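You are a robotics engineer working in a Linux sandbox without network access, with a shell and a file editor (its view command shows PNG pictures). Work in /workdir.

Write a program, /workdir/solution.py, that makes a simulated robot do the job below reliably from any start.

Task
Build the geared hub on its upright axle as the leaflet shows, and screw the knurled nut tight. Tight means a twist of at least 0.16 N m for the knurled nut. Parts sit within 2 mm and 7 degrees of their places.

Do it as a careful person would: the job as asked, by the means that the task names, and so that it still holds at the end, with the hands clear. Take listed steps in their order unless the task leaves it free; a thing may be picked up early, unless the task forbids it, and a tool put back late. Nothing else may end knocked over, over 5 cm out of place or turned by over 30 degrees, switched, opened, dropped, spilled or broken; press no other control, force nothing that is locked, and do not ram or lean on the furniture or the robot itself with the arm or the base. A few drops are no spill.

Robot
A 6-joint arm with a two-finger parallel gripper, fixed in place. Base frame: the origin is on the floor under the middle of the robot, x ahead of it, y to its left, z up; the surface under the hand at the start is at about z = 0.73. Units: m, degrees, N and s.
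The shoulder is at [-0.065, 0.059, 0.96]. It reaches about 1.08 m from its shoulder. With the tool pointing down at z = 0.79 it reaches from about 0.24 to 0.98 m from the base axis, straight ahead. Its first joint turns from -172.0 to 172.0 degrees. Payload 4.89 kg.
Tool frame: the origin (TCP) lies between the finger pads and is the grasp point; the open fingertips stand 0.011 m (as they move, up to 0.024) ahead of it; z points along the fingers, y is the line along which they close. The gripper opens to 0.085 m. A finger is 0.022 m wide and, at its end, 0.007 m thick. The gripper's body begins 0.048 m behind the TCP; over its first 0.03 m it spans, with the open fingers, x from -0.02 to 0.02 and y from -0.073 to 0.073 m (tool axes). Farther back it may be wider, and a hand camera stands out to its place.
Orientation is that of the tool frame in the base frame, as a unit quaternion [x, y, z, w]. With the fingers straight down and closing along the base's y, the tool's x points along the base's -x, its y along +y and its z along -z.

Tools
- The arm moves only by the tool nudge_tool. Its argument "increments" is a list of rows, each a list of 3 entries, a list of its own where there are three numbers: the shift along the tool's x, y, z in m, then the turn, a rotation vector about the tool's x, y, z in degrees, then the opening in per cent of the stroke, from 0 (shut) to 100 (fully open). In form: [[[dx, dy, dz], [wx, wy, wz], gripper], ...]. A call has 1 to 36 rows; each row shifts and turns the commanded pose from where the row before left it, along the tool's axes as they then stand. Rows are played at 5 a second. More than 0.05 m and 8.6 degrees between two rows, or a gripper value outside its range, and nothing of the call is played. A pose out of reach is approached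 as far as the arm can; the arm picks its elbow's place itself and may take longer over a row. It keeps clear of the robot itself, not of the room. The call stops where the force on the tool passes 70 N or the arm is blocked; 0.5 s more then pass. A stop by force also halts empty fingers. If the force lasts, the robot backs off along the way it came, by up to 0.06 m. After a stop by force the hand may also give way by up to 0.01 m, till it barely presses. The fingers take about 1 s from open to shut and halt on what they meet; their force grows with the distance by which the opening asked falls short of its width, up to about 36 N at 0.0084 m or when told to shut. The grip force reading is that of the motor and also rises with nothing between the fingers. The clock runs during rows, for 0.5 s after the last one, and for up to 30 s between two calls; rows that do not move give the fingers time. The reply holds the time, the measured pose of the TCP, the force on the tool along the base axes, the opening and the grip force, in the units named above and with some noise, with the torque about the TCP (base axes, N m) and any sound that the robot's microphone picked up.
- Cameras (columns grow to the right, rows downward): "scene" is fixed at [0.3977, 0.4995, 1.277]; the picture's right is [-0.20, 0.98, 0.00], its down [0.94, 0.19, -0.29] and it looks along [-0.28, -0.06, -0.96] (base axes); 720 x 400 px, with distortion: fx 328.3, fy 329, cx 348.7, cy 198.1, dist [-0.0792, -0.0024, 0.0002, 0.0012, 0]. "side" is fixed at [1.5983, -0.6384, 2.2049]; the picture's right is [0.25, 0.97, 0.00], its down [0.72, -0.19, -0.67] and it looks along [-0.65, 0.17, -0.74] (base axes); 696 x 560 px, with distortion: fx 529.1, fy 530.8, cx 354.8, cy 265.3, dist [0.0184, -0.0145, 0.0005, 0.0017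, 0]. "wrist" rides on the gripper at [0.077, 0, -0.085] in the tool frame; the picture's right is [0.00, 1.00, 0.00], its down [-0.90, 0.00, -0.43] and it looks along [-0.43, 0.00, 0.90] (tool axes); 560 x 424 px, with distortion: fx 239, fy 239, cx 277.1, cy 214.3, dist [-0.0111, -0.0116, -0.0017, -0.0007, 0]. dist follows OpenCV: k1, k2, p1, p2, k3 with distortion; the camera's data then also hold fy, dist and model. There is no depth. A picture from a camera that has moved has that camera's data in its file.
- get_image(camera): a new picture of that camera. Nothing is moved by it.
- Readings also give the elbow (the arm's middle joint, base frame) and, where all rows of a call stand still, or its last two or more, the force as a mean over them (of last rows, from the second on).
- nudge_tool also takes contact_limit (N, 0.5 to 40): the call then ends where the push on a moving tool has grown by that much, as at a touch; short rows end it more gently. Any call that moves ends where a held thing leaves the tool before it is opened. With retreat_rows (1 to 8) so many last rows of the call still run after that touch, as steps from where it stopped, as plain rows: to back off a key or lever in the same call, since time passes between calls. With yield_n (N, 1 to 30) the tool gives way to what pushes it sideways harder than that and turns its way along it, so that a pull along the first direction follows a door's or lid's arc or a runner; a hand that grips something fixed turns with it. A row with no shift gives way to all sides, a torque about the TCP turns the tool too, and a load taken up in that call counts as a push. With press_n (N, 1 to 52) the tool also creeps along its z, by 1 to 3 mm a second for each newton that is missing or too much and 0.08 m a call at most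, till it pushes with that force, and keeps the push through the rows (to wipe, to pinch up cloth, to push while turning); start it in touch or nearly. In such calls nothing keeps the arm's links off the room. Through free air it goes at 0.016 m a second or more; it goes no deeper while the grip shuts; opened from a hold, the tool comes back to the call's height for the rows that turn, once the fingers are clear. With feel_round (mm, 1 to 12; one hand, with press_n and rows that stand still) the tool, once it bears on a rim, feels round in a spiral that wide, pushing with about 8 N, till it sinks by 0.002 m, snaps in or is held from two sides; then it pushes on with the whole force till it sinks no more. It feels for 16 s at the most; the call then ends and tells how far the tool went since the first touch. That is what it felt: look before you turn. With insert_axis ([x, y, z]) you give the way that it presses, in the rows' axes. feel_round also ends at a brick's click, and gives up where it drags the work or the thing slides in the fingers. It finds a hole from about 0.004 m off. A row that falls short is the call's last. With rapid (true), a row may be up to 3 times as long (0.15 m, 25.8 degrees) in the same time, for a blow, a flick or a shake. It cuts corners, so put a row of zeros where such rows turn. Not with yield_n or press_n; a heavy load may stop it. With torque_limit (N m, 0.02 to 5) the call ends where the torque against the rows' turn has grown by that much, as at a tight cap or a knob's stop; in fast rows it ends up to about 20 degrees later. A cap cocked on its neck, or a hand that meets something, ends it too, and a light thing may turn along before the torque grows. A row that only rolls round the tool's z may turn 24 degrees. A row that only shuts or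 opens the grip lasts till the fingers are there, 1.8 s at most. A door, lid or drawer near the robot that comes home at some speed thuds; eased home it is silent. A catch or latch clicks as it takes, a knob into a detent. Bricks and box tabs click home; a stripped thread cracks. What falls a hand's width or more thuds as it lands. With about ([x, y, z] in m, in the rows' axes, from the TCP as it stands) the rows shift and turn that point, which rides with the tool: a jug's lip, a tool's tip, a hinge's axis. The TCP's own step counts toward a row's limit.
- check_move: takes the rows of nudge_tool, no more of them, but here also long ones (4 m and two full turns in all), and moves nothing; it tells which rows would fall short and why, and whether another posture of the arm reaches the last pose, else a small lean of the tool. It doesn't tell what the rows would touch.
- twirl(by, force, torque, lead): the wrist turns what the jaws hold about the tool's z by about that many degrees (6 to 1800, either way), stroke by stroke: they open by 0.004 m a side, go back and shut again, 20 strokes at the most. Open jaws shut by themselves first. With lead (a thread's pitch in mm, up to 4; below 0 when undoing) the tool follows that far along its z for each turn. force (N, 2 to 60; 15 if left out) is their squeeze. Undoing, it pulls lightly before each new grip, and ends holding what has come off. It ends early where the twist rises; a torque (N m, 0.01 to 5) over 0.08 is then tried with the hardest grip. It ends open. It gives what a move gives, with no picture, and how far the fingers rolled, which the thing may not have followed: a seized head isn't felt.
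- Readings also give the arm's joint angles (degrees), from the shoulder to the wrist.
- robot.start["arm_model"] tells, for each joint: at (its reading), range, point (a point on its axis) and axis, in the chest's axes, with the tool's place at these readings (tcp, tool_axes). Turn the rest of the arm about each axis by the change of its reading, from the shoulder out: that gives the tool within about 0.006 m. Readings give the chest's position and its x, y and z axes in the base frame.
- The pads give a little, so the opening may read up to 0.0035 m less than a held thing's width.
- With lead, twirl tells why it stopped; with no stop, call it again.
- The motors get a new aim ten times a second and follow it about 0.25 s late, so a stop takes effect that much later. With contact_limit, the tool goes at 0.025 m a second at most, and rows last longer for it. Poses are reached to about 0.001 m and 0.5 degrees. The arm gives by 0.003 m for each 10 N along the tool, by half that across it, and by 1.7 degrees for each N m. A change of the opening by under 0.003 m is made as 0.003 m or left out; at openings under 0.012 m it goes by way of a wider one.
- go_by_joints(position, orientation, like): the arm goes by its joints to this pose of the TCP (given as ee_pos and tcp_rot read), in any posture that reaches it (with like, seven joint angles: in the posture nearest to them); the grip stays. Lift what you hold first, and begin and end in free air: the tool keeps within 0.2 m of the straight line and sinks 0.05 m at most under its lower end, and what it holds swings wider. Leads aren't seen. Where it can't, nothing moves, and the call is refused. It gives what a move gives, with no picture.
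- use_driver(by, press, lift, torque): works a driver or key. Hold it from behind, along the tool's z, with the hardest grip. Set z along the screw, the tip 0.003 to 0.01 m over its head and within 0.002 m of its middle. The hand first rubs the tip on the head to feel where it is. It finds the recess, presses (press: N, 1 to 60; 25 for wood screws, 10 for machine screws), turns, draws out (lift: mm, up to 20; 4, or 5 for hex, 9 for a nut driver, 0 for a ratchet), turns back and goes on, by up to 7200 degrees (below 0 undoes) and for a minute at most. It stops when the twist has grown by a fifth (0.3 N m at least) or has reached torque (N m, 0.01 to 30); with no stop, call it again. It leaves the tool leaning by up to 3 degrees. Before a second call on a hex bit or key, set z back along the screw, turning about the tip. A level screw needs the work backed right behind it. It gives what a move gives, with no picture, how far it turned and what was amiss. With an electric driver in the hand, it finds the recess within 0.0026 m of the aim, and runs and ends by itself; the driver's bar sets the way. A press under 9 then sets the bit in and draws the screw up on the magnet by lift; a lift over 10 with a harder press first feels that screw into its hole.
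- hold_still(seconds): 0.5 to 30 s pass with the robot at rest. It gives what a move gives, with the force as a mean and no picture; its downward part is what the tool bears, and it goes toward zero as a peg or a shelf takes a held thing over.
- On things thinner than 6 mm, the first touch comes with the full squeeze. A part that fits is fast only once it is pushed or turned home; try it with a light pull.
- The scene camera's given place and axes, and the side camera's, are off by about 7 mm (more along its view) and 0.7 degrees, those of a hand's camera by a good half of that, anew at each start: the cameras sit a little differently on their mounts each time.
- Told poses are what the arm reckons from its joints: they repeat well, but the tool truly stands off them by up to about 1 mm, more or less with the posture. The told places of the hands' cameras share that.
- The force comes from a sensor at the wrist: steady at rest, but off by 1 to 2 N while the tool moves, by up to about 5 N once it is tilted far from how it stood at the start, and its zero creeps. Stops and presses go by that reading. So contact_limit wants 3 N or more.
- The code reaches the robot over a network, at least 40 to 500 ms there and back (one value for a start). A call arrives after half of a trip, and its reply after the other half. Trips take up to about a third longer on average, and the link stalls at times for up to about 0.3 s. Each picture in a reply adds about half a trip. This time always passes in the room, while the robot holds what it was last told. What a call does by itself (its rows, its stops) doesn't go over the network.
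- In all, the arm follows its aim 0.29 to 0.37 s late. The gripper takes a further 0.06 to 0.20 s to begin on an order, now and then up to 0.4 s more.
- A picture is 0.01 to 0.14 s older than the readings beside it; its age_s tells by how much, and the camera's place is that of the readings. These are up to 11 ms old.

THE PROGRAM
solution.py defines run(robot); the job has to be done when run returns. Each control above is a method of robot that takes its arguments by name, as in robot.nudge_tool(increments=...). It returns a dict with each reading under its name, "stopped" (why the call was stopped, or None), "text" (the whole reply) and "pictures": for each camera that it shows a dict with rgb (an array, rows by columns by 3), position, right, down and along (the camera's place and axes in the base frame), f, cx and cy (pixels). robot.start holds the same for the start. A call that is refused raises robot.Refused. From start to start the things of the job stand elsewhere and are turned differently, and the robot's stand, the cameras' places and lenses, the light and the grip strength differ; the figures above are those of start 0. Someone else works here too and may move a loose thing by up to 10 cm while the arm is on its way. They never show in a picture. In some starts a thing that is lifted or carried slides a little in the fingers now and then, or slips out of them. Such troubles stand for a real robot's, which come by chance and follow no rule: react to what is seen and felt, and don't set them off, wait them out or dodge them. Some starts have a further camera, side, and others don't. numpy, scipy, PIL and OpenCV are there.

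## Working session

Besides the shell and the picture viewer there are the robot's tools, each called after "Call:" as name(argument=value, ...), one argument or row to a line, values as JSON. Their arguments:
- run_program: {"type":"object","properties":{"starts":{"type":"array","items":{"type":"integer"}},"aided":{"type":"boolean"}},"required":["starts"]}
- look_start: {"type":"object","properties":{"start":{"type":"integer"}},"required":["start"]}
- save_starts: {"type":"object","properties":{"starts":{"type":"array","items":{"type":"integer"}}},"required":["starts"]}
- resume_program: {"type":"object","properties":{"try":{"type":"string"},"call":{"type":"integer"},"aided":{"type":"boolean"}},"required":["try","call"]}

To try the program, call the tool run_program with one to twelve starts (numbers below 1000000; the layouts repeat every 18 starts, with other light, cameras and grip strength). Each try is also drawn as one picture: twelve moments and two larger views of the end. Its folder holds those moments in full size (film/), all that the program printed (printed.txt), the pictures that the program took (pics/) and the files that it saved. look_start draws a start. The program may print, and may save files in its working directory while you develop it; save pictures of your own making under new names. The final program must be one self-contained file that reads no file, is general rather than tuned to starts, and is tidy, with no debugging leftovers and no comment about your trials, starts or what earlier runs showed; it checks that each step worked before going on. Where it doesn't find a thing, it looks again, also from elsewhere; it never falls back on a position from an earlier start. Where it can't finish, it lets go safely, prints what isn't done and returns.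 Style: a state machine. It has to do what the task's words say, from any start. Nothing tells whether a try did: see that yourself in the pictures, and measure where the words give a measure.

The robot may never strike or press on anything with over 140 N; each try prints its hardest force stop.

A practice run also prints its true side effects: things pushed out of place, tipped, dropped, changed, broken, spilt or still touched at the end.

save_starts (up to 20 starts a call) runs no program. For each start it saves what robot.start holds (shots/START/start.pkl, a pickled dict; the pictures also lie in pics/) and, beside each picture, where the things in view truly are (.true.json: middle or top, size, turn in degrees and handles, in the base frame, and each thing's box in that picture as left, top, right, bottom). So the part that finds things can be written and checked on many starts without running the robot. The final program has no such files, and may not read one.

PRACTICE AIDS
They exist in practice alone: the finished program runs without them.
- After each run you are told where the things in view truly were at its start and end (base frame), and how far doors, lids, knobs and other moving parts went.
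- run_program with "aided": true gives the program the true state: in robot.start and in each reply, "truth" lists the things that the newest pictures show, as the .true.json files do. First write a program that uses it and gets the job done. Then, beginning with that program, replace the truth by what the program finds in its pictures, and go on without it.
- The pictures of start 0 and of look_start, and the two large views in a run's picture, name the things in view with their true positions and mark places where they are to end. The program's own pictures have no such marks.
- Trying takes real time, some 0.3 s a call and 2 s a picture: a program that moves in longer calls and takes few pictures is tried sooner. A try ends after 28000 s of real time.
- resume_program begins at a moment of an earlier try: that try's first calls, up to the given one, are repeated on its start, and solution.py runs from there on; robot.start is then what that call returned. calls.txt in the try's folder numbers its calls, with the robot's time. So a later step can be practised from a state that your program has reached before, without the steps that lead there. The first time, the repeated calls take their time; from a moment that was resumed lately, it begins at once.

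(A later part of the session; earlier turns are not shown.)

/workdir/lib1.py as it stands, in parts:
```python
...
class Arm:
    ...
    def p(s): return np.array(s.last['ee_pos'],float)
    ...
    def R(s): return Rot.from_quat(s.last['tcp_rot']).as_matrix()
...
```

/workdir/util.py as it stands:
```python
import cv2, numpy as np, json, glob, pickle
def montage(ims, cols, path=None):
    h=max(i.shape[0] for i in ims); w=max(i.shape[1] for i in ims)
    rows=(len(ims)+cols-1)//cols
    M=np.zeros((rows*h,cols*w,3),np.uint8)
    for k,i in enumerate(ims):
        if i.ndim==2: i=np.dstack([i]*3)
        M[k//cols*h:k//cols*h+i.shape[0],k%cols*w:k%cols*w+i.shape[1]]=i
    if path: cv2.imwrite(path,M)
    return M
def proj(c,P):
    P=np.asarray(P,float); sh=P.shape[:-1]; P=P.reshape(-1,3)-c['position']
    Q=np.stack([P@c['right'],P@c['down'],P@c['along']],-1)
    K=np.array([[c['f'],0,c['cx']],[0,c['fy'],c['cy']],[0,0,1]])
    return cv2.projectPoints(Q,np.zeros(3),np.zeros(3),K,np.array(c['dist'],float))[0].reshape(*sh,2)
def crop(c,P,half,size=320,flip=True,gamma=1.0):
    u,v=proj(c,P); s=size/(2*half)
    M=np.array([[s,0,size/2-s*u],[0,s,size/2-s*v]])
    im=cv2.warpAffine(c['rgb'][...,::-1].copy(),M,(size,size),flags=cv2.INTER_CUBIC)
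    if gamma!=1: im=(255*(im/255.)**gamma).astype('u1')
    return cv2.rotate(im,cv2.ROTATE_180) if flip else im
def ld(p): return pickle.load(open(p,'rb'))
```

```bash
cd /workdir && python3 -c "
from util import *
from scipy.spatial.transform import Rotation as Rot
np.set_printoptions(precision=2,suppress=True,linewidth=200)
c=ld('data/3/cal0.pkl'); print({k:v for k,v in c.items() if k not in('rgb','truth')})
for s in range(18):
    D=[];Rs=[];A=[]
    for f in sorted(glob.glob(f'data/{s}/*.pkl')):
        if 'items' in f: continue
        c=ld(f); R=Rot.from_quat(c['tcp_rot']).as_matrix(); u,_,vt=np.linalg.svd(np.column_stack([c['right'],c['down'],c['along']])); C=u@vt
        D.append(np.array(c['position'])-c['ee_pos']); Rs.append(R); A.append(Rot.from_matrix(R.T@C))
    D=np.array(D);Rs=np.array(Rs);A=Rot.concatenate(A);m=A.mean()
    M=np.concatenate([Rs,np.tile(np.eye(3),(len(D),1,1))],2).reshape(-1,6); x=np.linalg.lstsq(M,D.ravel(),rcond=None)[0]
    r=(M@x-D.ravel()).reshape(-1,3)
    print(s,x*1e3,'res',r.std(0)*1e3,abs(r).max()*1e3,'rot',np.degrees((m.inv()*A).as_rotvec()).std(0),m.as_matrix()[:,2])
"
```

```text
{'position': array([0.21, 0.63, 1.03]), 'right': array([-1.  , -0.  ,  0.01]), 'down': array([-0.  ,  0.9 ,  0.43]), 'along': array([-0.01,  0.43, -0.9 ]), 'f': 239.0, 'cx': 277.1, 'cy': 214.3, 'fy': 239.0, 'dist': array([-0.01, -0.01, -0.  , -0.  ,  0.  ]), 'model': 'radial', 'age_s': 0.131, 'ee_pos': [0.2046, 0.7101, 0.9496], 'tcp_rot': [0.708, -0.706, 0.0, 0.004], 'w': 0.0853}
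0 [ 76.8    0.01 -84.77   0.5    0.47  -0.49] res [0.23 0.25 0.22] 0.6111797390294799 rot [0.07 0.07 0.06] [-0.43 -0.    0.9 ]
1 [ 76.84  -0.08 -84.73   0.73  -0.14  -0.54] res [0.26 0.33 0.23] 1.0131797246219905 rot [0.08 0.07 0.06] [-0.43  0.    0.9 ]
2 [ 76.76   0.04 -84.6   -1.07  -0.17  -0.52] res [0.2  0.23 0.18] 0.6156976021534479 rot [0.06 0.05 0.05] [-0.43 -0.    0.9 ]
3 [ 76.77  -0.04 -84.79   0.61  -0.44  -0.58] res [0.21 0.24 0.2 ] 0.7888141676080512 rot [0.07 0.06 0.06] [-0.43  0.    0.9 ]
4 [ 76.83  -0.07 -85.11  -0.01   0.88  -1.09] res [0.17 0.25 0.33] 1.1118697795931691 rot [0.07 0.05 0.04] [-0.43 -0.    0.9 ]
5 [ 76.88   0.02 -84.52   0.73   0.17  -0.36] res [0.15 0.15 0.24] 0.6897120694161346 rot [0.07 0.07 0.05] [-0.43  0.    0.9 ]
6 [ 76.89  -0.01 -84.66  -0.59  -0.77  -0.6 ] res [0.23 0.16 0.19] 0.5576324690111047 rot [0.07 0.07 0.06] [-0.43  0.    0.9 ]
7 [ 76.88   0.05 -84.82  -0.97   0.08  -0.74] res [0.22 0.18 0.23] 0.4867099409031528 rot [0.09 0.06 0.05] [-0.43 -0.    0.9 ]
8 [ 76.88  -0.1  -85.15  -0.07  -0.71  -0.91] res [0.27 0.34 0.17] 0.9763539222084825 rot [0.1  0.1  0.06] [-0.43 -0.    0.9 ]
9 [ 76.84  -0.04 -84.48   0.59  -0.46  -0.21] res [0.22 0.2  0.25] 0.6460468937957085 rot [0.09 0.07 0.06] [-0.43 -0.    0.9 ]
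10 [ 76.77  -0.1  -84.87  -0.3    0.7   -0.66] res [0.27 0.26 0.27] 0.9186962509030311 rot [0.07 0.06 0.07] [-0.43 -0.    0.9 ]
11 [ 76.82  -0.04 -84.88   0.59  -0.83  -0.76] res [0.2  0.2  0.17] 0.6051563419777635 rot [0.08 0.08 0.05] [-0.43 -0.    0.9 ]
12 [ 76.78   0.   -84.7    0.7   -0.43  -0.51] res [0.21 0.21 0.22] 0.6862804690708213 rot [0.07 0.08 0.05] [-0.43  0.    0.9 ]
13 [ 76.84   0.08 -84.75   0.86   0.02  -0.55] res [0.2  0.19 0.21] 0.5162827634440231 rot [0.06 0.05 0.05] [-0.43 -0.    0.9 ]
14 [ 76.89  -0.05 -84.92  -0.46  -0.73  -0.76] res [0.2  0.28 0.26] 0.7618475735949454 rot [0.07 0.05 0.05] [-0.43  0.    0.9 ]
15 [ 76.88   0.05 -84.51   0.08   0.71  -0.3 ] res [0.17 0.18 0.21] 0.6278464246725762 rot [0.05 0.07 0.06] [-0.43 -0.    0.9 ]
16 [ 76.79  -0.05 -84.48  -0.06   0.7   -0.3 ] res [0.17 0.19 0.2 ] 0.47266276209876473 rot [0.07 0.04 0.06] [-0.43  0.    0.9 ]
17 [ 76.92  -0.02 -84.93  -0.99  -0.25  -0.95] res [0.2  0.2  0.23] 0.5667751567526287 rot [0.09 0.07 0.05] [-0.43 -0.    0.9 ]
```

```bash
cd /workdir && ls runs/014_start7/film | head -20; python3 -c "
from util import *
fs=sorted(glob.glob('runs/011_start7/film/*'))
print(fs)
ims=[cv2.imread(f) for f in fs]; print([i.shape for i in ims])
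ims=[ld(f'runs/005_start0/grip{k}.pkl')['rgb'][...,::-1] for k in (100,60,30,0)]+[ld(f'runs/014_start7/{k}.pkl')['rgb'][...,::-1] for k in ('pin0_over','gear0_over','cage_plate_over','gear_ring_over','hub_shell_over')]
ims=[(255*(i/255.)**.6).astype('u1') for i in ims]
montage(ims,3,'t.png')
"
```

```text
00_283s.png
01_315s.png
02_350s.png
03_390s.png
04_435s.png
05_483s.png
06_538s.png
07_597s.png
08_663s.png
09_737s.png
10_853s.png
11_945s.png
['runs/011_start7/film/00_84s.png', 'runs/011_start7/film/01_96s.png', 'runs/011_start7/film/02_107s.png', 'runs/011_start7/film/03_120s.png', 'runs/011_start7/film/04_134s.png', 'runs/011_start7/film/05_150s.png', 'runs/011_start7/film/06_168s.png', 'runs/011_start7/film/07_189s.png', 'runs/011_start7/film/08_211s.png', 'runs/011_start7/film/09_235s.png', 'runs/011_start7/film/10_262s.png', 'runs/011_start7/film/11_283s.png']
[(400, 640, 3), (400, 640, 3), (400, 640, 3), (400, 640, 3), (400, 640, 3), (400, 640, 3), (400, 640, 3), (400, 640, 3), (400, 640, 3), (400, 640, 3), (400, 640, 3), (400, 640, 3)]
```

View /workdir/t.png

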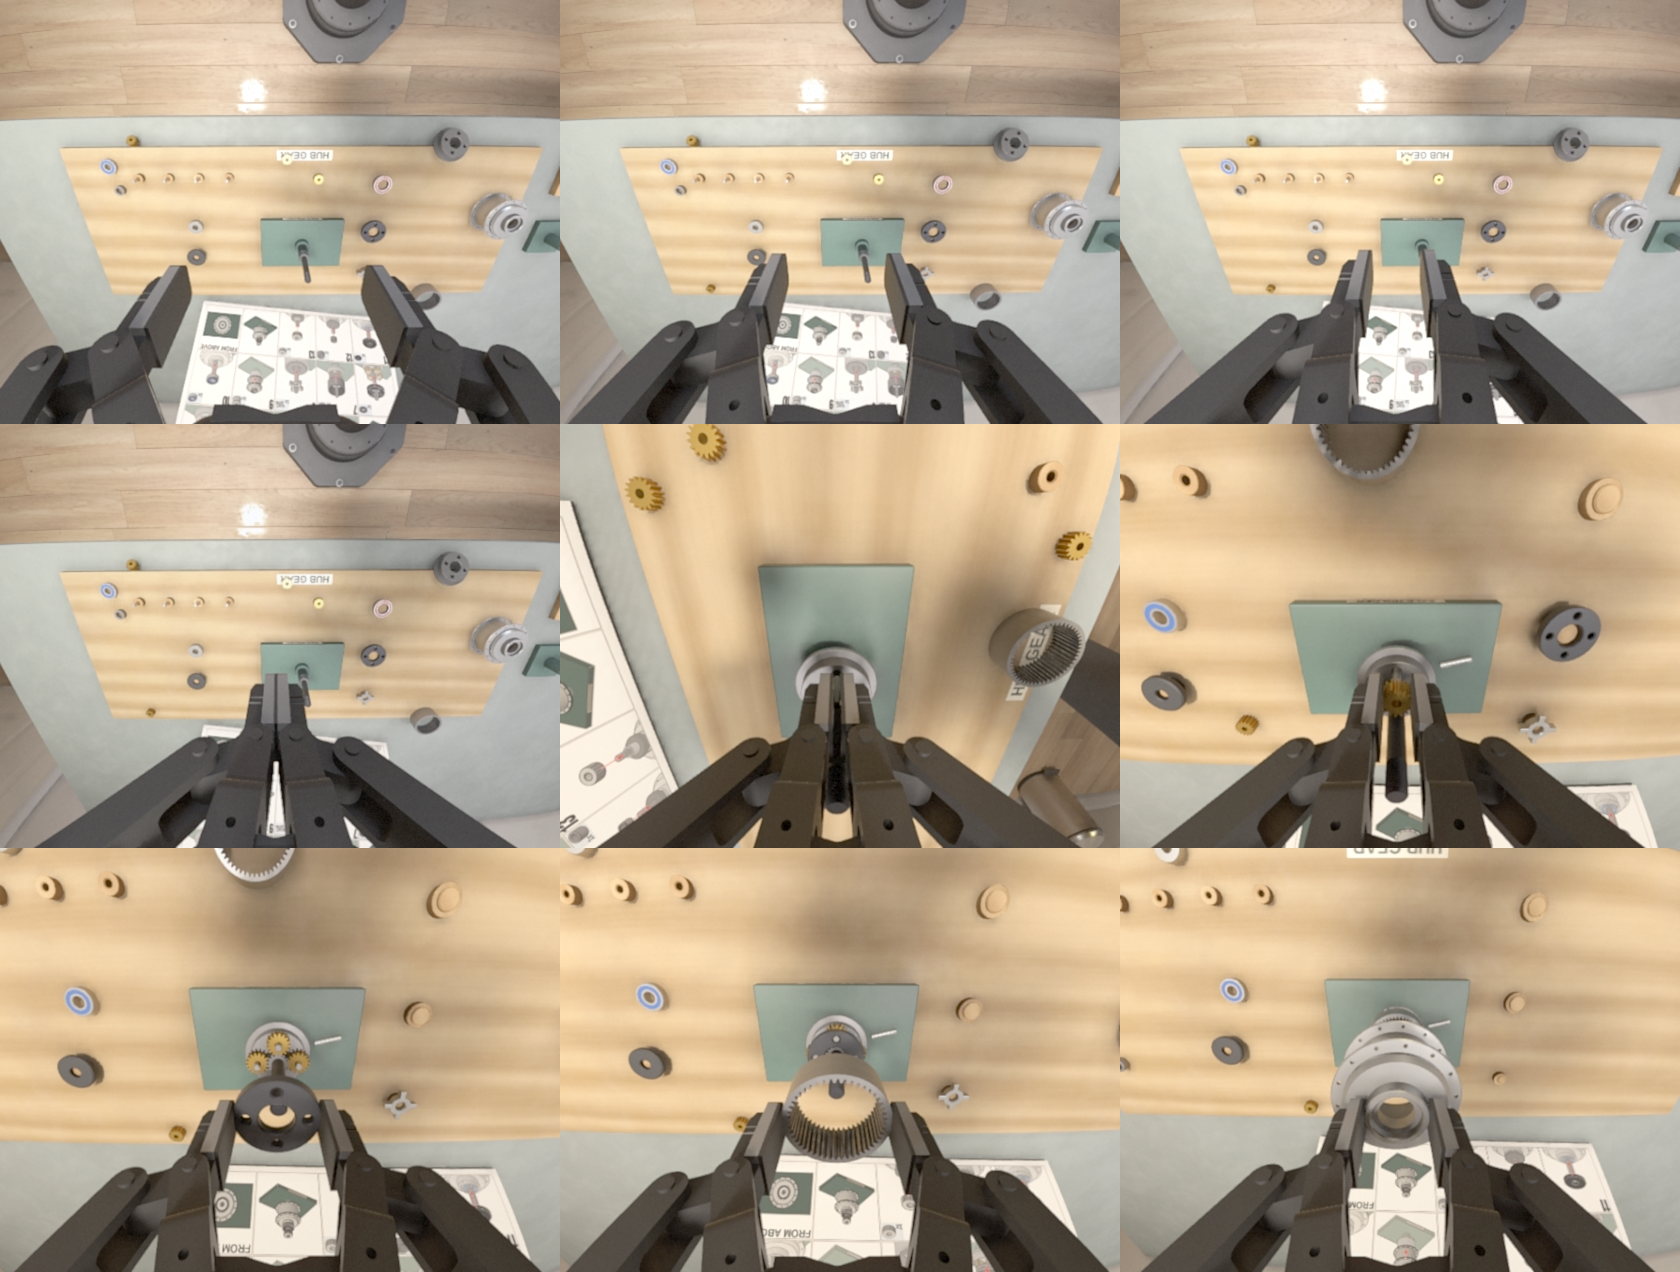

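```bash
cd /workdir && python3 -c "
from util import *
fs=sorted(glob.glob('runs/011_start7/film/*'))
ims=[cv2.imread(fs[k]) for k in (0,3,7,9)]
ims=[cv2.resize((255*(i/255.)**.6).astype('u1'),None,fx=1.3,fy=1.3,interpolation=cv2.INTER_CUBIC) for i in ims]
montage(ims,2,'t.png')
"
```

```text
(no output)
```

View /workdir/t.png

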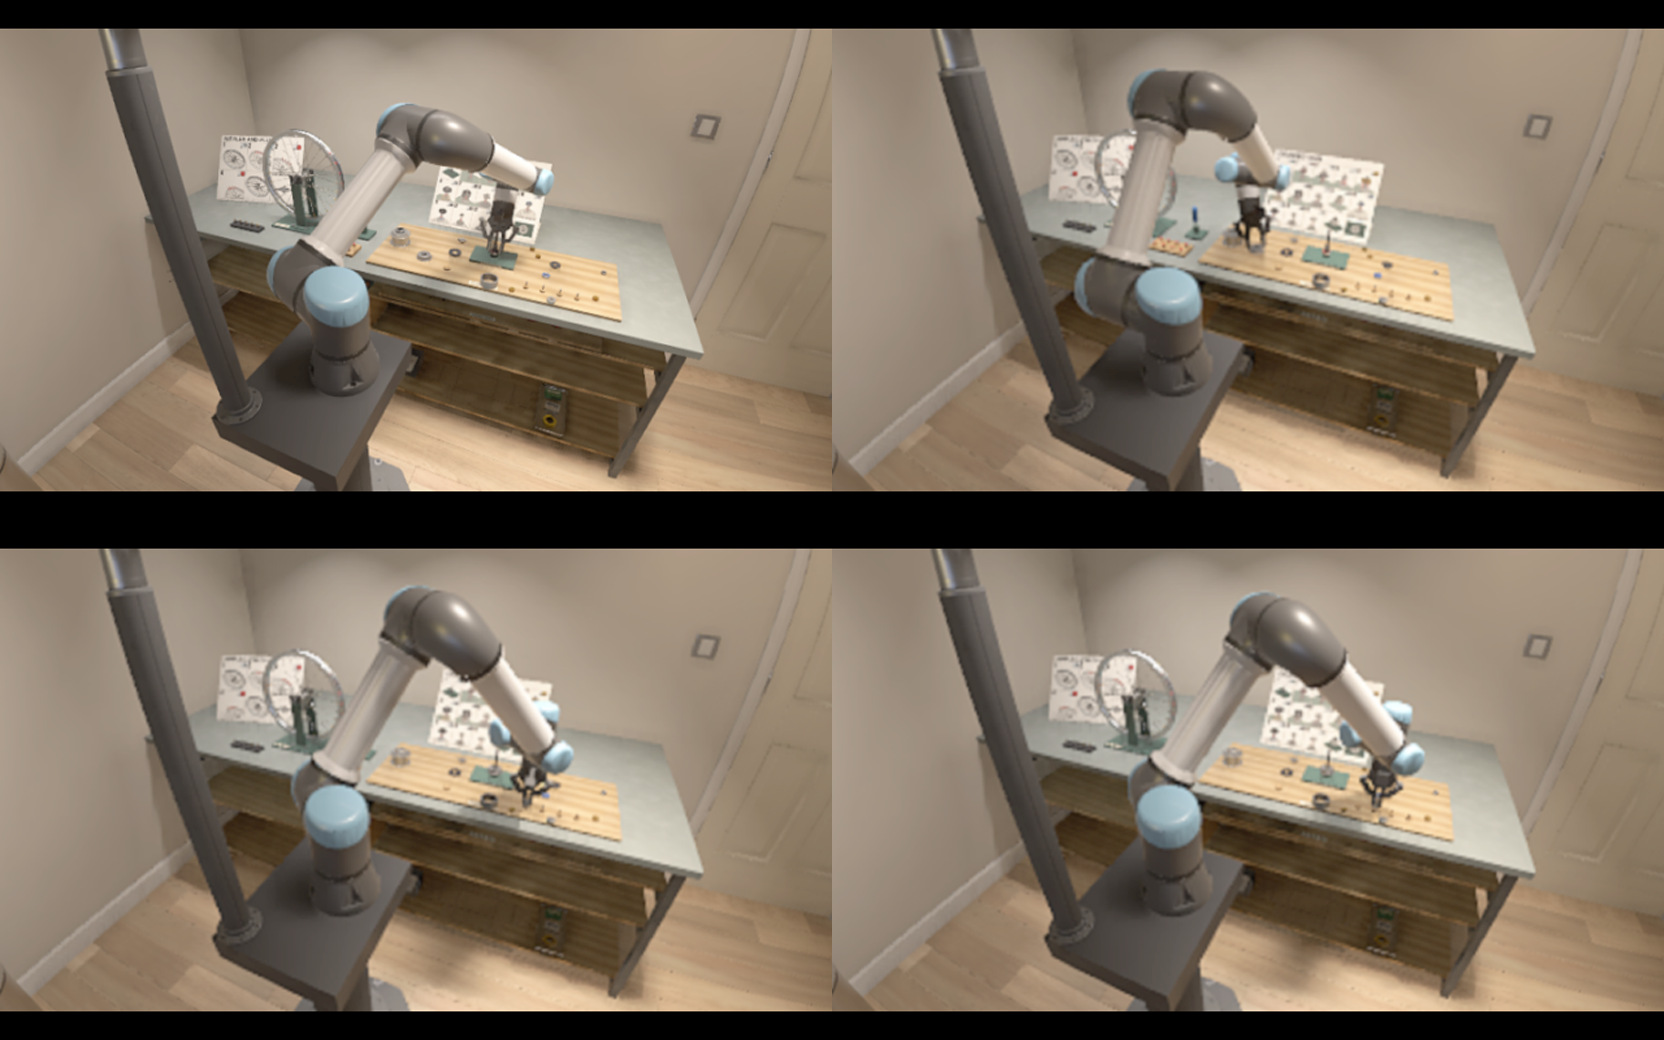

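```bash
mkdir -p /workdir/src && cd /workdir && cat > src/a_geometry.py <<'E'
"""Builds the geared hub on its axle, in the order of the leaflet, and tightens the nut.

Lengths are in mm and angles in degrees. Once the fixture is found, all poses are in its
frame: the origin lies on the parts board under the axle, and y points towards the leaflet.
Everything is located with the wrist camera, by fitting edge models to its pictures.
"""
import itertools
from dataclasses import dataclass, field, replace

import cv2
import numpy as np
from scipy.optimize import least_squares
from scipy.spatial.transform import Rotation

# ---------------------------------------------------------------------------- geometry

X, Y, UP = np.eye(3)


def vec(*values):
    return np.array(values, float)


def length(v):
    return np.linalg.norm(v, axis=-1)


def unit(v):
    return v / (length(v)[..., None] + 1e-12)


def rotation(vector):
    return Rotation.from_rotvec(vector, degrees=True).as_matrix()


def heading(angle):
    a = np.radians(angle)
    return np.stack([np.cos(a), np.sin(a), 0 * a], -1)


def bearing(v):
    return np.degrees(np.arctan2(v[..., 1], v[..., 0]))


def wrap(angle, period=360.0):
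    return (angle + period / 2) % period - period / 2


def pointing(yaw, tilt=0.0):
    """Tool axes with the fingers down and the camera facing yaw; a tilt below 0 raises it."""
    return rotation(yaw * UP) @ rotation((180 - tilt) * Y)


@dataclass
class Pose:
    """A place and axes; both may be stacks of several."""
    p: np.ndarray
    R: np.ndarray = field(default_factory=lambda: np.eye(3))

    def __matmul__(self, other):
        return Pose(self.p + (self.R @ other.p[..., None])[..., 0], self.R @ other.R)

    def __getitem__(self, index):
        return Pose(self.p[index], self.R[index])

    def inverse(self):
        return Pose(-self.R.T @ self.p, self.R.T)

    def turned(self, vectors):
        return vectors @ np.swapaxes(self.R, -1, -2)

    def placed(self, points):
        return self.p[..., None, :] + self.turned(points)

    def shifted(self, by):
        return Pose(self.p + by, self.R)

    @property
    def axis(self):
        return self.R[..., 2]

    @property
    def lean(self):
        return np.degrees(np.arccos(np.clip(abs(self.R[..., 2, 2]), 0, 1)))


# ---------------------------------------------------------------------------- the hand

FULL_OPENING = 85.0
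CAMERA = Pose(vec(77, 0, -85), rotation(-25.4 * Y) @ rotation(90 * UP))
LOOK_DOWN = -25.0


def fingertip(opening):
    """How far the fingertips stand ahead of the TCP."""
    return np.interp(opening, [15, 26, 39, 51, 68, 85], [24.1, 23.7, 22.6, 20.6, 16.9, 10.7])


def hand_solids(opening):
    """The gripper as tapered blocks: two rectangles (x0, x1, y0, y1, z) each, in tool axes."""
    y, z = opening / 2, fingertip(opening)
    finger = [((-11, 11, y, y + 7.5, z), (-11, 11, y, y + 8.5, z - 17)),
              ((-11, 11, y, y + 8.5, z - 17), (-13.5, 13.5, y, y + 17, z - 37)),
              ((-19.5, 19.5, y + 1, y + 17, z - 38), (-19.5, 19.5, 7, 22, -78)),
              ((-13.5, 13.5, y + 8, y + 27, z - 43), (-13.5, 13.5, y + 8, y + 33, z - 54)),
              ((-9, 9, y + 15, y + 33, z - 50), (-9, 9, 40, 67, -62 - 0.3 * opening))]
    other = [tuple((x0, x1, -y1, -y0, h) for x0, x1, y0, y1, h in block) for block in finger]
    return finger + other + [((-30, 30, -38, 38, -64), (-38, 38, -45, 45, -100))]


def hand_points(opening):
    """Points all over the fingers, the gripper's body, the camera and the wrist."""
    behind = [((38, 100, -24, 24, -78), (38, 100, -24, 24, -120)),
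              ((-42, 42, -45, 45, -100), (-50, 50, -50, 50, -220))]
    points = []
    for first, last in hand_solids(opening) + behind:
        step = 5 if first[4] > -20 else 11
        for x0, x1, y0, y1, z in np.linspace(first, last, 2 + int((first[4] - last[4]) / (2 * step))):
            xs = np.linspace(x0, x1, 2 + int((x1 - x0) / step))
            ys = np.linspace(y0, y1, 2 + int((y1 - y0) / step))
            points += [(x, y, z) for x in xs for y in ys
                       if z == first[4] or x in (x0, x1) or y in (y0, y1)]
    return np.array(points)


E
cat > src/b_view.py <<'E'
# ---------------------------------------------------------------------------- pictures

class View:
    """A wrist picture, with its edges and the pose from which it was taken."""

    def __init__(self, picture, tool, mount, opening):
        self.tool, self.mount, self.opening = tool, mount, opening
        self.focal = vec(picture["f"], picture.get("fy", picture["f"]))
        self.middle = vec(picture["cx"], picture["cy"])
        self.lens = vec(*picture.get("dist", np.zeros(5)))
        logs = np.log(cv2.GaussianBlur(np.asarray(picture["rgb"], "f4"), (0, 0), 0.5) + 12)
        red, green, blue = cv2.split(logs)
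        self.image = cv2.merge([(red + green + blue) / 3, red - blue, (red + blue) / 2 - green])
        dx, dy = (cv2.Scharr(self.image, cv2.CV_32F, i, 1 - i, scale=1 / 32) for i in (1, 0))
        xx, yy, xy = (dx * dx).sum(2), (dy * dy).sum(2), (dx * dy).sum(2)
        self.tensor = cv2.merge([xx - yy, 2 * xy, xx + yy])
        self.free = self._unhidden()

    @property
    def camera(self):
        return self.tool @ self.mount

    def _unhidden(self):
        free = np.zeros(self.image.shape[:2], np.uint8)
        free[3:-3, 3:-3] = 1
        for block in hand_solids(self.opening):
            corners = vec(*[(x, y, z) for x0, x1, y0, y1, z in block
                            for x in (x0, x1) for y in (y0, y1)])
            pixels = np.clip(self.project(self.tool.placed(corners)), -2000, 2000)
            cv2.fillConvexPoly(free, cv2.convexHull(pixels.round().astype(np.int32)), 0)
        return cv2.erode(free, np.ones((5, 5), np.uint8))

    def project(self, points):
        camera = self.camera
        local = (points - camera.p) @ camera.R
        depth = np.maximum(local[..., 2], 1.0)
        x, y = local[..., 0] / depth, local[..., 1] / depth
        k1, k2, p1, p2, k3 = self.lens
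        r2 = np.minimum(x * x + y * y, 2.5)
        k = 1 + r2 * (k1 + r2 * (k2 + r2 * k3))
        bent = [x * k + 2 * p1 * x * y + p2 * (r2 + 2 * x * x),
                y * k + 2 * p2 * x * y + p1 * (r2 + 2 * y * y)]
        return np.stack(bent, -1) * self.focal + self.middle

    def on_level(self, pixels, height):
        """Where the rays through these pixels meet a level plane."""
        matrix = np.eye(3)
        matrix[[0, 1], [0, 1]], matrix[:2, 2] = self.focal, self.middle
        flat = cv2.undistortPoints(np.reshape(pixels, (-1, 1, 2)).astype(float), matrix, self.lens)
        rays = self.camera.turned(np.c_[flat[:, 0], np.ones(len(flat))])
        return self.camera.p + rays * (height - self.camera.p[2]) / np.minimum(rays[:, 2:], -0.05)

    def edge(self, points, tangents):
        """Pixels of edge points, and the edge's normals in the picture."""
        pixels = self.project(points)
        along = unit(self.project(points + 0.1 * tangents) - pixels)
        return pixels, np.stack([along[..., 1], -along[..., 0]], -1)

    @staticmethod
    def sample(image, pixels, how=cv2.INTER_LINEAR):
        count, width = pixels.size // 2, 1024
        grid = np.zeros((count // width + 1, width, 2), "f4")
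        grid.reshape(-1, 2)[:count] = np.clip(pixels.reshape(-1, 2), -9, 9999)
        values = cv2.remap(image, grid, None, how).reshape(-1, *image.shape[2:])
        return values[:count].reshape(pixels.shape[:-1] + image.shape[2:])

    def shows(self, pixels):
        return self.sample(self.free, pixels, cv2.INTER_NEAREST) > 0

    def nearest_edges(self, pixels, normals, reach):
        """The strongest edge within reach along each normal: where it lies, and its weight."""
        steps = np.arange(-reach - 1.5, reach + 1.6, 0.5)
        line = pixels[:, None] + steps[:, None] * normals[:, None]
        side = 0.7 * normals[:, None, ::-1] * [1, -1]
        profile = sum(self.sample(self.image, line + k * side, cv2.INTER_CUBIC) for k in (-1, 0, 1))
        slope, steps = length(profile[:, 2:] - profile[:, :-2]) / 3, steps[2:-2]
        peaks = (slope[:, 1:-1] >= slope[:, :-2]) & (slope[:, 1:-1] > slope[:, 2:])
        merit = peaks * slope[:, 1:-1] * np.exp(-0.5 * (steps / reach) ** 2)
        best, rows = merit.argmax(1), np.arange(len(pixels))
        a, b, c = (slope[rows, best + k] for k in range(3))
        offset = steps[best] + 0.25 * (a - c) / np.minimum(a - 2 * b + c, -1e-6)
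        found = pixels + np.clip(offset, -reach, reach)[:, None] * normals
        return found, (merit.max(1) > 0) * self.shows(found) * b * b / (b * b + 0.04 ** 2)


def fit_edges(views, edges, spread, reaches):
    """Finds the parameters that lay a model's edges on those of the views.

    edges(parameters, view) gives pixels, normals and visibility. The parameters start at
    zero and are expected within spread. Returns them with the share of edges that match.
    """
    values = np.zeros(len(spread))
    for reach in reaches:
        targets, shown = [], 0
        for view in views:
            pixels, normals, visible = edges(values, view)
            visible = visible & view.shows(pixels)
            found, weight = view.nearest_edges(pixels, normals, reach)
            targets.append((found, normals, weight * visible))
            shown += visible.sum()
        weights = np.concatenate([weight for _, _, weight in targets])

        def gaps(x):
            return np.concatenate([((edges(x, view)[0] - found) * normals).sum(1)
                                   for view, (found, normals, _) in zip(views, targets)])

        gap = gaps(values)
        slopes = np.stack([gaps(values + 0.01 * step) - gap for step in np.diag(spread)], 1) / 0.01
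        change = np.zeros(len(spread))
        for _ in range(5):
            trust = weights / (1 + ((gap + slopes @ change) / (0.15 + reach / 5)) ** 2)
            normal = slopes.T @ (trust[:, None] * slopes) + 0.3 * np.eye(len(spread))
            change = -np.linalg.solve(normal, slopes.T @ (trust * gap) + 0.3 * values / spread)
        values = values + change * spread
    return values, (weights * (abs(gap + slopes @ change) < 0.6)).sum() / max(shown, 1)


E
cat > src/c_fixture.py <<'E'
# ---------------------------------------------------------------------------- the fixture

BASE_HALF, BASE_TOP = vec(75, 50), 13.0
BOARD_MIDDLE, BOARD_HALF, BENCH = vec(0, -20), vec(400, 155), -12.0
SHAFT_RADIUS, AXLE_TOP = 4.75, 115.0


def find_base(view, height):
    """The pose of the fixture, from the axle's green base plate lying near this height."""
    colour = cv2.GaussianBlur(view.image, (0, 0), 1.5)
    for limit in (-0.09, -0.07, -0.11, -0.13, -0.05):
        green = ((colour[..., 2] < limit) & (colour[..., 1] < 0.15) & (view.free > 0)).astype(np.uint8)
        green = cv2.morphologyEx(green, cv2.MORPH_OPEN, np.ones((3, 3)))
        green = cv2.morphologyEx(green, cv2.MORPH_CLOSE, np.ones((7, 7)))
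        for contour in cv2.findContours(green, cv2.RETR_EXTERNAL, cv2.CHAIN_APPROX_NONE)[0]:
            if cv2.contourArea(contour) < 600:
                continue
            outline = view.on_level(contour, height)[:, :2].astype("f4")
            middle, size, angle = cv2.minAreaRect(outline)
            if size[0] < size[1]:
                size, angle = size[::-1], angle + 90
            if max(abs(size / BASE_HALF / 2 - 1)) > 0.13 or cv2.contourArea(outline) < 0.8 * np.prod(size):
                continue
            angle += 180 * (heading(angle + 90)[:2] @ middle < 0)
            fixture = Pose(vec(*middle, height - BASE_TOP), rotation(angle * UP))
            around = view.project(fixture.placed(heading(np.arange(0, 360, 10)) * [105, 80, 0]))
            if np.median(view.sample(colour, around)[:, 1]) > 0.25:
                return fixture
    return None


def fixture_edges(camera):
    """Points, tangents and visibility of the base plate's rim and the shaft's two sides."""
    points, tangents, visible = [], [], []
    for normal in heading(np.arange(0, 360, 90)):
        along = np.cross(UP, normal)
        out, half = abs(normal[:2]) @ BASE_HALF, abs(along[:2]) @ BASE_HALF
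        points += [normal * out + along * s * half + BASE_TOP * UP for s in np.linspace(-0.9, 0.9, 30)]
        tangents += [along] * 30
        visible += [camera @ normal < out] * 30
    distance = length(camera[:2])
    for sign in (-1, 1):
        side = heading(bearing(camera) + sign * np.degrees(np.arccos(min(SHAFT_RADIUS / distance, 1))))
        points += [SHAFT_RADIUS * side + z * UP for z in np.linspace(62, 96, 20)]
        tangents += [UP] * 20
        visible += [distance > 40] * 20
    return np.array(points), np.array(tangents), np.array(visible)


def calibrate(views, reaches, mount_spread=1.0):
    """Corrections of the fixture's frame and of the camera's mount, and how well they fit."""
    def poses(x):
        return Pose(x[:3], rotation(x[3] * UP)), Pose(x[4:7], rotation(x[7:]))

    def edges(x, view):
        fixture, slip = poses(x)
        tool, mount = view.tool, view.mount
        points, tangents, visible = fixture_edges((tool @ mount).p)
        view.tool, view.mount = fixture.inverse() @ tool, mount @ slip
        pixels, normals = view.edge(points, tangents)
        view.tool, view.mount = tool, mount
        return pixels, normals, visible

    spread = np.r_[10, 10, 5, 3, mount_spread * vec(3, 3, 3, 0.4, 0.4, 0.4)]
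    x, match = fit_edges(views, edges, spread, reaches)
    return *poses(x), match


E
cat > build.sh <<'E'
cat src/*.py > hub.py
E
cat > tl.py <<'E'
# test helpers
from hub import *
import hub, pickle, glob, os, time, sys
from util import montage, ld
np.set_printoptions(precision=2,suppress=True,linewidth=220)
def toolpose(c,mode='mix'):
    R=Rotation.from_quat(c['tcp_rot']).as_matrix(); p=np.array(c['ee_pos'])*1e3
    u,_,vt=np.linalg.svd(np.column_stack([c['right'],c['down'],c['along']])); C=u@vt
    if mode=='ee': return Pose(p,R)
    if mode=='mix': return Pose(p,C@CAMERA.R.T)
    return Pose(np.array(c['position'])*1e3,C)@CAMERA.inverse()
def mk(c,site=None,mount=CAMERA,mode='cam'):
    t=toolpose(c,mode); return View(c,t if site is None else site.inverse()@t,mount,c['w']*1e3)
E
sh build.sh; cat > t_cal.py <<'E'
from tl import *
c=ld('data/3/cal0.pkl'); R=Rotation.from_quat(c['tcp_rot']).as_matrix(); np.set_printoptions(precision=5); print(c['position'],c['along'],R.T@c['along'],R.T@c['right'],CAMERA.R); np.set_printoptions(precision=2)
for s in range(18):
    d=ld(f'data/{s}/items.pkl'); out=[]
    for n in ['first0','first1','cal0','sur0','sur3','sur7']:
        v=mk(ld(f'data/{s}/{n}.pkl')); f=find_base(v,755)
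        out.append(None if f is None else np.r_[f.p[:2]-d['O'][:2]*1e3,bearing(f.R[:,0])-d['yaw']].round(0))
    print(s,*out)
E
python3 t_cal.py
```

```text
[0.2057 0.6329 1.034 ] [-0.0067  0.4274 -0.904 ] [-0.43252  0.00038  0.90159] [0.00168 1.00002 0.00048] [[ 0.      -0.90334 -0.42894]
 [ 1.       0.       0.     ]
 [ 0.      -0.42894  0.90334]]
0 [ 3.  4. -0.] [3. 2. 0.] [2. 4. 0.] [ 6. -1.  0.] None None
1 None None [ 1. -1.  0.] [ 1. -0. -0.] None None
2 None [5. 0. 0.] [0. 5. 0.] [ 4. -1. -0.] None None
3 [ 6. -8. -1.] [ 2. -4.  0.] [1. 1. 0.] [ 3. -1.  0.] None None
4 [-8.  5.  1.] [-5.  3.  1.] [-3.  2.  0.] [2. 3. 1.] None None
5 [-0. -6.  0.] [-2. -6.  0.] [-2. -3. -0.] [-4.  3.  0.] None None
6 [ 1. -4. -0.] [ 6. -2.  0.] [ 5. -3. -0.] [-0. -6.  0.] None None
7 [3. 4. 0.] [2. 1. 0.] [ 0.  3. -0.] [ 3. -1.  0.] None None
8 [-0. -6.  0.] [-2. -7.  0.] [ 2. -3.  0.] [-2. -4.  0.] None None
9 None None [ 1.  1. -0.] [ 1. -1. -0.] None None
10 [ 7.  2. -0.] [ 4.  4. -0.] [ 3.  6. -0.] [ 6. -3. -0.] None None
11 [2. 3. 0.] [ 5. -1.  0.] [ 1.  3. -0.] [ 6. -0.  0.] None None
12 [-8. -5. -0.] [ 0. -1. -0.] [-0.  2. -0.] [ 3. -1. -0.] None None
13 [ 1. -7. -1.] [-0. -4. -0.] [ 2. -3.  0.] [-1. -2. -0.] None None
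14 None None [ 2. -2.  1.] [-1. -4.  0.] None None
15 None None [ 5. -3.  0.] [-2. -3. -0.] None None
16 [-4.  2. -1.] None [-2.  4. -0.] [ 3.  1. -0.] None None
17 None None [ 2.  0. -0.] [ 1. -2. -0.] None None
```

```bash
cd /workdir && cat > t_cal.py <<'E'
from tl import *
A=[]
for f in glob.glob('data/*/[hl]*.pkl'):
    c=ld(f); R=Rotation.from_quat(c['tcp_rot']).as_matrix(); a=R.T@c['along']; A.append(np.degrees(np.arctan2(-a[0],a[2])))
print(np.mean(A),np.std(A))
hub.CAMERA.R=rotation(-np.mean(A)*Y)@rotation(90*UP); hub.CAMERA.p=vec(76.85,0,-84.3)
res={}
for s in range(18):
  d=ld(f'data/{s}/items.pkl')
  for mode in ('ee','cam'):
    t0=time.time()
    site=find_base(mk(ld(f'data/{s}/cal0.pkl'),mode=mode),755); mount=CAMERA
    V=[mk(ld(f'data/{s}/{n}.pkl'),site,mode=mode) for n in ('cal0','cal1','cal2','cal3','cal4','sur0','sur4')]
    fx,slip,m=calibrate(V,(12,8,5,3,2,1.5))
    site=site@fx; mount=mount@slip
    rs=[]
    for v in V:
        v.tool=fx.inverse()@v.tool; v.mount=mount
        P,T,vis=fixture_edges(v.camera.p); px,n=v.edge(P,T); f,w=v.nearest_edges(px,n,1.5); r=((f-px)*n).sum(1); ok=vis&(w>.5)
        g=np.r_[np.repeat(np.arange(4),30),np.repeat([4,5],20)]
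        rs+=[np.median(r[ok&(g==k)]) for k in range(6) if (ok&(g==k)).sum()>5]
    print(s,mode,site.p-d['O']*1e3,round(bearing(site.R[:,0])-d['yaw'],2),slip.p,Rotation.from_matrix(slip.R).as_rotvec(degrees=True),round(m,2),'rms %.3f'%np.sqrt(np.mean(np.square(rs))),len(rs),'%.1fs'%(time.time()-t0))
    res[s,mode]=(site,mount)
pickle.dump(res,open('cal.pkl','wb'))
E
python3 t_cal.py
```

```text
25.499290644823205 0.08250828199719537
0 ee [  0.53  -0.59 742.2 ] 0.2 [ 0.12 -3.48 -0.24] [ 0.18  0.15 -0.08] 0.85 rms 0.338 36 0.7s
0 cam [  1.12  -0.07 741.98] -0.02 [ 0.72 -2.62  0.12] [ 0.32 -0.02  0.03] 0.89 rms 0.315 36 0.6s
1 ee [  0.27  -0.04 740.53] 0.35 [-0.5  -3.42  1.01] [-0.52  0.26 -0.54] 0.86 rms 0.318 37 0.6s
1 cam [  0.84  -0.25 741.97] 0.05 [ 0.11 -1.79 -0.12] [-0.35  0.1  -0.22] 0.87 rms 0.312 37 0.6s
2 ee [ -0.15   0.71 743.49] 0.22 [ 1.68 -2.74 -7.64] [ 0.16  0.03 -0.32] 0.84 rms 0.332 36 0.6s
2 cam [ -0.8    0.54 743.  ] -0.09 [ 1.61 -3.   -7.35] [ 0.14 -0.02 -0.01] 0.87 rms 0.314 36 0.7s
3 ee [  0.53  -0.04 742.95] 0.02 [-2.97 -3.99 -5.46] [-0.63  0.56 -0.02] 0.86 rms 0.302 36 0.7s
3 cam [  1.26  -0.54 742.78] -0.04 [-2.71 -2.63 -5.36] [-0.32  0.44  0.16] 0.85 rms 0.303 36 0.7s
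4 ee [ -0.72   0.02 742.95] 0.09 [-1.44 -2.19 -3.1 ] [-0.15 -0.27  0.61] 0.79 rms 0.406 36 0.6s
4 cam [ -0.63   0.92 742.18] 0.02 [-1.46 -1.92 -2.48] [-0.04 -0.23  0.65] 0.84 rms 0.361 36 0.7s
5 ee [ -0.17   0.67 742.36] -0.03 [-3.41  1.39 -0.41] [-0.49  0.4   0.1 ] 0.84 rms 0.383 36 0.6s
5 cam [  0.28   1.   742.73] 0.01 [-3.15  0.39 -1.24] [-0.71  0.32  0.04] 0.84 rms 0.373 36 0.6s
6 ee [  0.25  -0.21 742.22] 0.04 [ 3.89 -1.41  4.74] [-0.13  0.29 -0.12] 0.83 rms 0.322 36 0.6s
6 cam [ -0.41  -1.09 742.79] 0.2 [ 3.19 -1.13  3.97] [-0.1   0.48 -0.16] 0.85 rms 0.308 36 0.6s
7 ee [  0.03  -0.39 742.16] -0.01 [-0.18 -3.23  0.81] [0.08 0.28 0.11] 0.8 rms 0.413 36 0.7s
7 cam [ -1.04  -0.19 741.96] -0.18 [ 0.06 -3.2   0.91] [0.12 0.21 0.21] 0.83 rms 0.407 36 0.7s
8 ee [ -0.33  -0.12 742.  ] 0.08 [ 2.78 -0.58 -0.37] [-0.41 -0.12  0.27] 0.86 rms 0.264 36 0.8s
8 cam [ -0.31  -0.67 742.15] 0.14 [ 2.44 -0.08 -0.37] [-0.34  0.    0.28] 0.9 rms 0.254 36 0.7s
9 ee [ -1.     0.45 741.97] 0.19 [-0.86 -0.46 -0.74] [ 0.24  0.09 -0.01] 0.82 rms 0.402 36 0.6s
9 cam [ -0.21   0.39 742.22] 0.02 [-1.18  0.17 -0.7 ] [0.36 0.19 0.09] 0.86 rms 0.311 36 0.6s
10 ee [  0.68   0.09 742.98] -0.15 [ 0.6  -3.61 -5.  ] [ 0.08  0.42 -0.04] 0.86 rms 0.255 36 0.7s
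10 cam [  0.28   0.68 742.73] -0.07 [ 0.36 -4.73 -5.48] [-0.11  0.52 -0.17] 0.89 rms 0.244 36 0.6s
11 ee [  0.3   -0.01 742.57] -0.06 [-1.17 -4.   -4.7 ] [-0.09  0.1   0.19] 0.92 rms 0.215 36 0.7s
11 cam [  1.22  -0.29 742.77] -0.03 [-1.08 -3.25 -5.06] [0.04 0.06 0.18] 0.93 rms 0.222 36 0.7s
12 ee [ -0.52   0.22 742.96] -0.02 [ 2.   -2.08 -6.19] [-0.19 -0.31 -0.33] 0.84 rms 0.338 36 0.7s
12 cam [  0.16  -0.61 742.68] -0.01 [ 1.88 -2.38 -6.18] [-0.21 -0.32 -0.37] 0.84 rms 0.344 36 0.7s
13 ee [ -0.34   0.34 741.94] -0.03 [ 0.7   0.42 -3.33] [-0.08  0.5  -0.29] 0.86 rms 0.347 36 0.7s
13 cam [  0.53   0.23 741.3 ] 0.11 [ 0.55 -0.56 -3.28] [-0.28  0.56 -0.39] 0.84 rms 0.341 36 0.7s
14 ee [  0.08  -0.07 742.17] 0.04 [ 1.23  0.29 -8.12] [-0.43  0.31  0.36] 0.84 rms 0.326 36 0.7s
14 cam [ -0.38  -0.8  742.72] 0.17 [ 1.16  0.47 -8.88] [-0.39  0.32  0.32] 0.85 rms 0.334 36 0.7s
15 ee [  0.57  -0.34 742.12] -0.26 [1.18 0.93 1.01] [-0.25  0.46  0.11] 0.81 rms 0.379 37 0.7s
15 cam [  0.86   0.3  742.15] -0.11 [0.43 1.95 1.12] [-0.07  0.65 -0.01] 0.82 rms 0.362 37 0.7s
16 ee [  0.16   0.35 741.97] -0.01 [-1.17  0.05 -4.24] [ 0.1  -0.29 -0.19] 0.86 rms 0.319 36 0.7s
16 cam [  0.02   0.96 741.54] -0.14 [-0.16  0.2  -4.02] [ 0.13 -0.51 -0.17] 0.82 rms 0.362 36 0.6s
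17 ee [  0.45   0.3  742.03] 0.04 [ 0.57 -2.54 -4.43] [-0.37  0.33 -0.13] 0.71 rms 0.525 36 0.6s
17 cam [ -0.05  -0.08 742.06] -0.0 [-0.1  -2.53 -4.71] [-0.38  0.44  0.01] 0.77 rms 0.493 36 0.6s
```

```bash
cd /workdir && python3 - <<'E'
import re
s=open('src/b_view.py').read()
old=s[s.index('        logs = np.log('):s.index('        xx, yy, xy')]
new='''        rgb = cv2.GaussianBlur(np.asarray(picture["rgb"], "f4"), (0, 0), 0.5) + 12
        self.image, self.colour = rgb @ OPPONENTS, np.log(rgb) @ OPPONENTS
        dx, dy = (cv2.Scharr(self.colour, cv2.CV_32F, i, 1 - i, scale=1 / 32) for i in (1, 0))
'''
s=s.replace(old,new)
s=s.replace('''
class View:''','''
# brightness, warmth (red against blue) and blush (red and blue against green)
OPPONENTS = np.array([[1 / 3, 1, 0.5], [1 / 3, 0, -1], [1 / 3, -1, 0.5]], "f4")


class View:''')
s=s.replace("slope, steps = length(profile[:, 2:] - profile[:, :-2]) / 3, steps[2:-2]","slope = length(profile[:, 2:] - profile[:, :-2]) / (profile[..., :1].mean(1) + 1)\n        steps = steps[2:-2]")
open('src/b_view.py','w').write(s)
s=open('src/c_fixture.py').read()
s=s.replace("cv2.GaussianBlur(view.image,","cv2.GaussianBlur(view.colour,")
open('src/c_fixture.py','w').write(s)
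s=open('src/a_geometry.py').read()
s=s.replace("Pose(vec(77, 0, -85), rotation(-25.4 * Y)","Pose(vec(76.85, 0, -84.3), rotation(-25.5 * Y)")
open('src/a_geometry.py','w').write(s)
E
sh build.sh; cat > t_cal.py <<'E'
from tl import *
res={}; RS=[]
names=('cal0','cal1','cal2','cal3','cal4','sur0','sur4')
for s in range(18):
  d=ld(f'data/{s}/items.pkl')
  for mode in ('cam',):
    t0=time.time()
    site=find_base(mk(ld(f'data/{s}/cal0.pkl'),mode=mode),755); mount=CAMERA
    V=[mk(ld(f'data/{s}/{n}.pkl'),site,mode=mode) for n in names]
    fx,slip,m=calibrate(V,(12,8,5,3,2,1.5))
    site=site@fx; mount=mount@slip
    rs=[]
    for v in V:
        v.tool=fx.inverse()@v.tool; v.mount=mount
        P,T,vis=fixture_edges(v.camera.p); px,n=v.edge(P,T); f,w=v.nearest_edges(px,n,1.5)
        sg=np.sign(((v.project(P+.1*unit(P*[1,1,0]))-px)*n).sum(1))
        r=((f-px)*n).sum(1)*sg; ok=vis&(w>.5)
        g=np.r_[np.repeat(np.arange(4),30),np.repeat([4,5],20)]
        rs+=[[np.median(r[ok&(g==k)]) if (ok&(g==k)).sum()>5 else np.nan for k in range(6)]]
    RS.append(rs)
    print(s,mode,site.p-d['O']*1e3,round(bearing(site.R[:,0])-d['yaw'],2),slip.p,Rotation.from_matrix(slip.R).as_rotvec(degrees=True),round(m,2),'rms %.3f'%np.sqrt(np.nanmean(np.square(rs))),'%.1fs'%(time.time()-t0))
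    res[s]=(site,mount)
import warnings; warnings.simplefilter('ignore')
print(np.nanmean(RS,0)); print(np.nanstd(RS,0))
pickle.dump(res,open('cal.pkl','wb'))
E
python3 t_cal.py
```

```text
0 cam [  1.13  -0.02 741.95] -0.04 [ 0.67 -2.52  1.26] [ 0.37 -0.    0.03] 0.9 rms 0.213 0.8s
1 cam [  0.78  -0.1  741.86] -0.1 [ 0.26 -0.51  1.92] [-0.05  0.04 -0.17] 0.93 rms 0.217 0.7s
2 cam [ -0.77   0.57 743.41] -0.11 [ 1.71 -2.26 -6.25] [ 0.28 -0.05 -0.01] 0.94 rms 0.151 0.6s
3 cam [  1.19  -0.61 742.53] -0.11 [-2.65 -2.37 -3.68] [-0.22  0.44  0.1 ] 0.93 rms 0.242 0.6s
4 cam [ -0.61   0.99 741.63] 0.12 [-1.49 -0.59  0.02] [ 0.28 -0.21  0.57] 0.92 rms 0.191 0.6s
5 cam [  0.24   0.97 742.36] 0.04 [-2.98  1.81  1.17] [-0.37  0.31 -0.06] 0.91 rms 0.252 0.6s
6 cam [ -0.4   -1.08 742.04] -0.01 [3.36 0.02 6.45] [0.2  0.39 0.01] 0.92 rms 0.208 0.7s
7 cam [ -0.97  -0.18 741.89] -0.19 [ 0.19 -2.64  2.45] [0.28 0.17 0.16] 0.86 rms 0.262 0.7s
8 cam [ -0.34  -0.7  742.14] -0.02 [2.51 0.47 0.68] [-0.19 -0.03  0.3 ] 0.93 rms 0.182 0.6s
9 cam [ -0.17   0.36 742.28] -0.04 [-1.    0.35  0.15] [0.42 0.14 0.11] 0.91 rms 0.268 0.6s
10 cam [  0.26   0.75 742.25] -0.06 [ 0.24 -2.94 -3.05] [ 0.3   0.57 -0.18] 0.9 rms 0.241 0.6s
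11 cam [  1.21  -0.28 742.79] -0.1 [-1.04 -2.87 -4.42] [0.14 0.06 0.19] 0.92 rms 0.199 0.6s
12 cam [  0.21  -0.64 742.95] 0.06 [ 1.95 -1.56 -5.18] [-0.04 -0.33 -0.45] 0.88 rms 0.243 0.6s
13 cam [  0.54   0.22 741.35] 0.06 [ 0.63  0.24 -2.08] [-0.1   0.54 -0.34] 0.94 rms 0.211 0.6s
14 cam [ -0.33  -0.76 742.17] 0.06 [ 1.09  1.79 -6.33] [-0.07  0.32  0.38] 0.9 rms 0.214 0.6s
15 cam [  0.85   0.33 741.98] -0.12 [0.47 2.3  2.55] [0.05 0.64 0.04] 0.9 rms 0.221 0.6s
16 cam [  0.12   1.03 742.07] 0.04 [-0.07  1.53 -3.12] [ 0.39 -0.53 -0.33] 0.91 rms 0.273 0.6s
17 cam [ -0.12  -0.17 742.22] -0.09 [ 0.23 -1.34 -3.24] [-0.13  0.37  0.09] 0.88 rms 0.266 0.6s
[[-0.02 -0.   -0.04   nan -0.07 -0.04]
 [-0.08  0.03 -0.04   nan -0.05  0.05]
 [-0.02  0.06  0.09  0.32 -0.03  0.51]
 [-0.    0.07  0.1   0.16 -0.01 -0.08]
 [-0.02  0.12  0.1   0.08 -0.01 -0.05]
 [-0.41 -0.02 -0.12  0.24 -0.2   0.17]
 [-0.14  0.04 -0.43  0.29  0.09 -0.16]]
[[0.07 0.13 0.07  nan 0.17 0.18]
 [0.13 0.11 0.14  nan 0.09 0.15]
 [0.08 0.1  0.13 0.16 0.   0.  ]
 [0.18 0.15 0.2  0.16 0.17 0.15]
 [0.1  0.15 0.21 0.1  0.16 0.12]
 [0.28 0.19 0.17 0.19 0.2  0.2 ]
 [0.2  0.17 0.37 0.19 0.13 0.18]]
```

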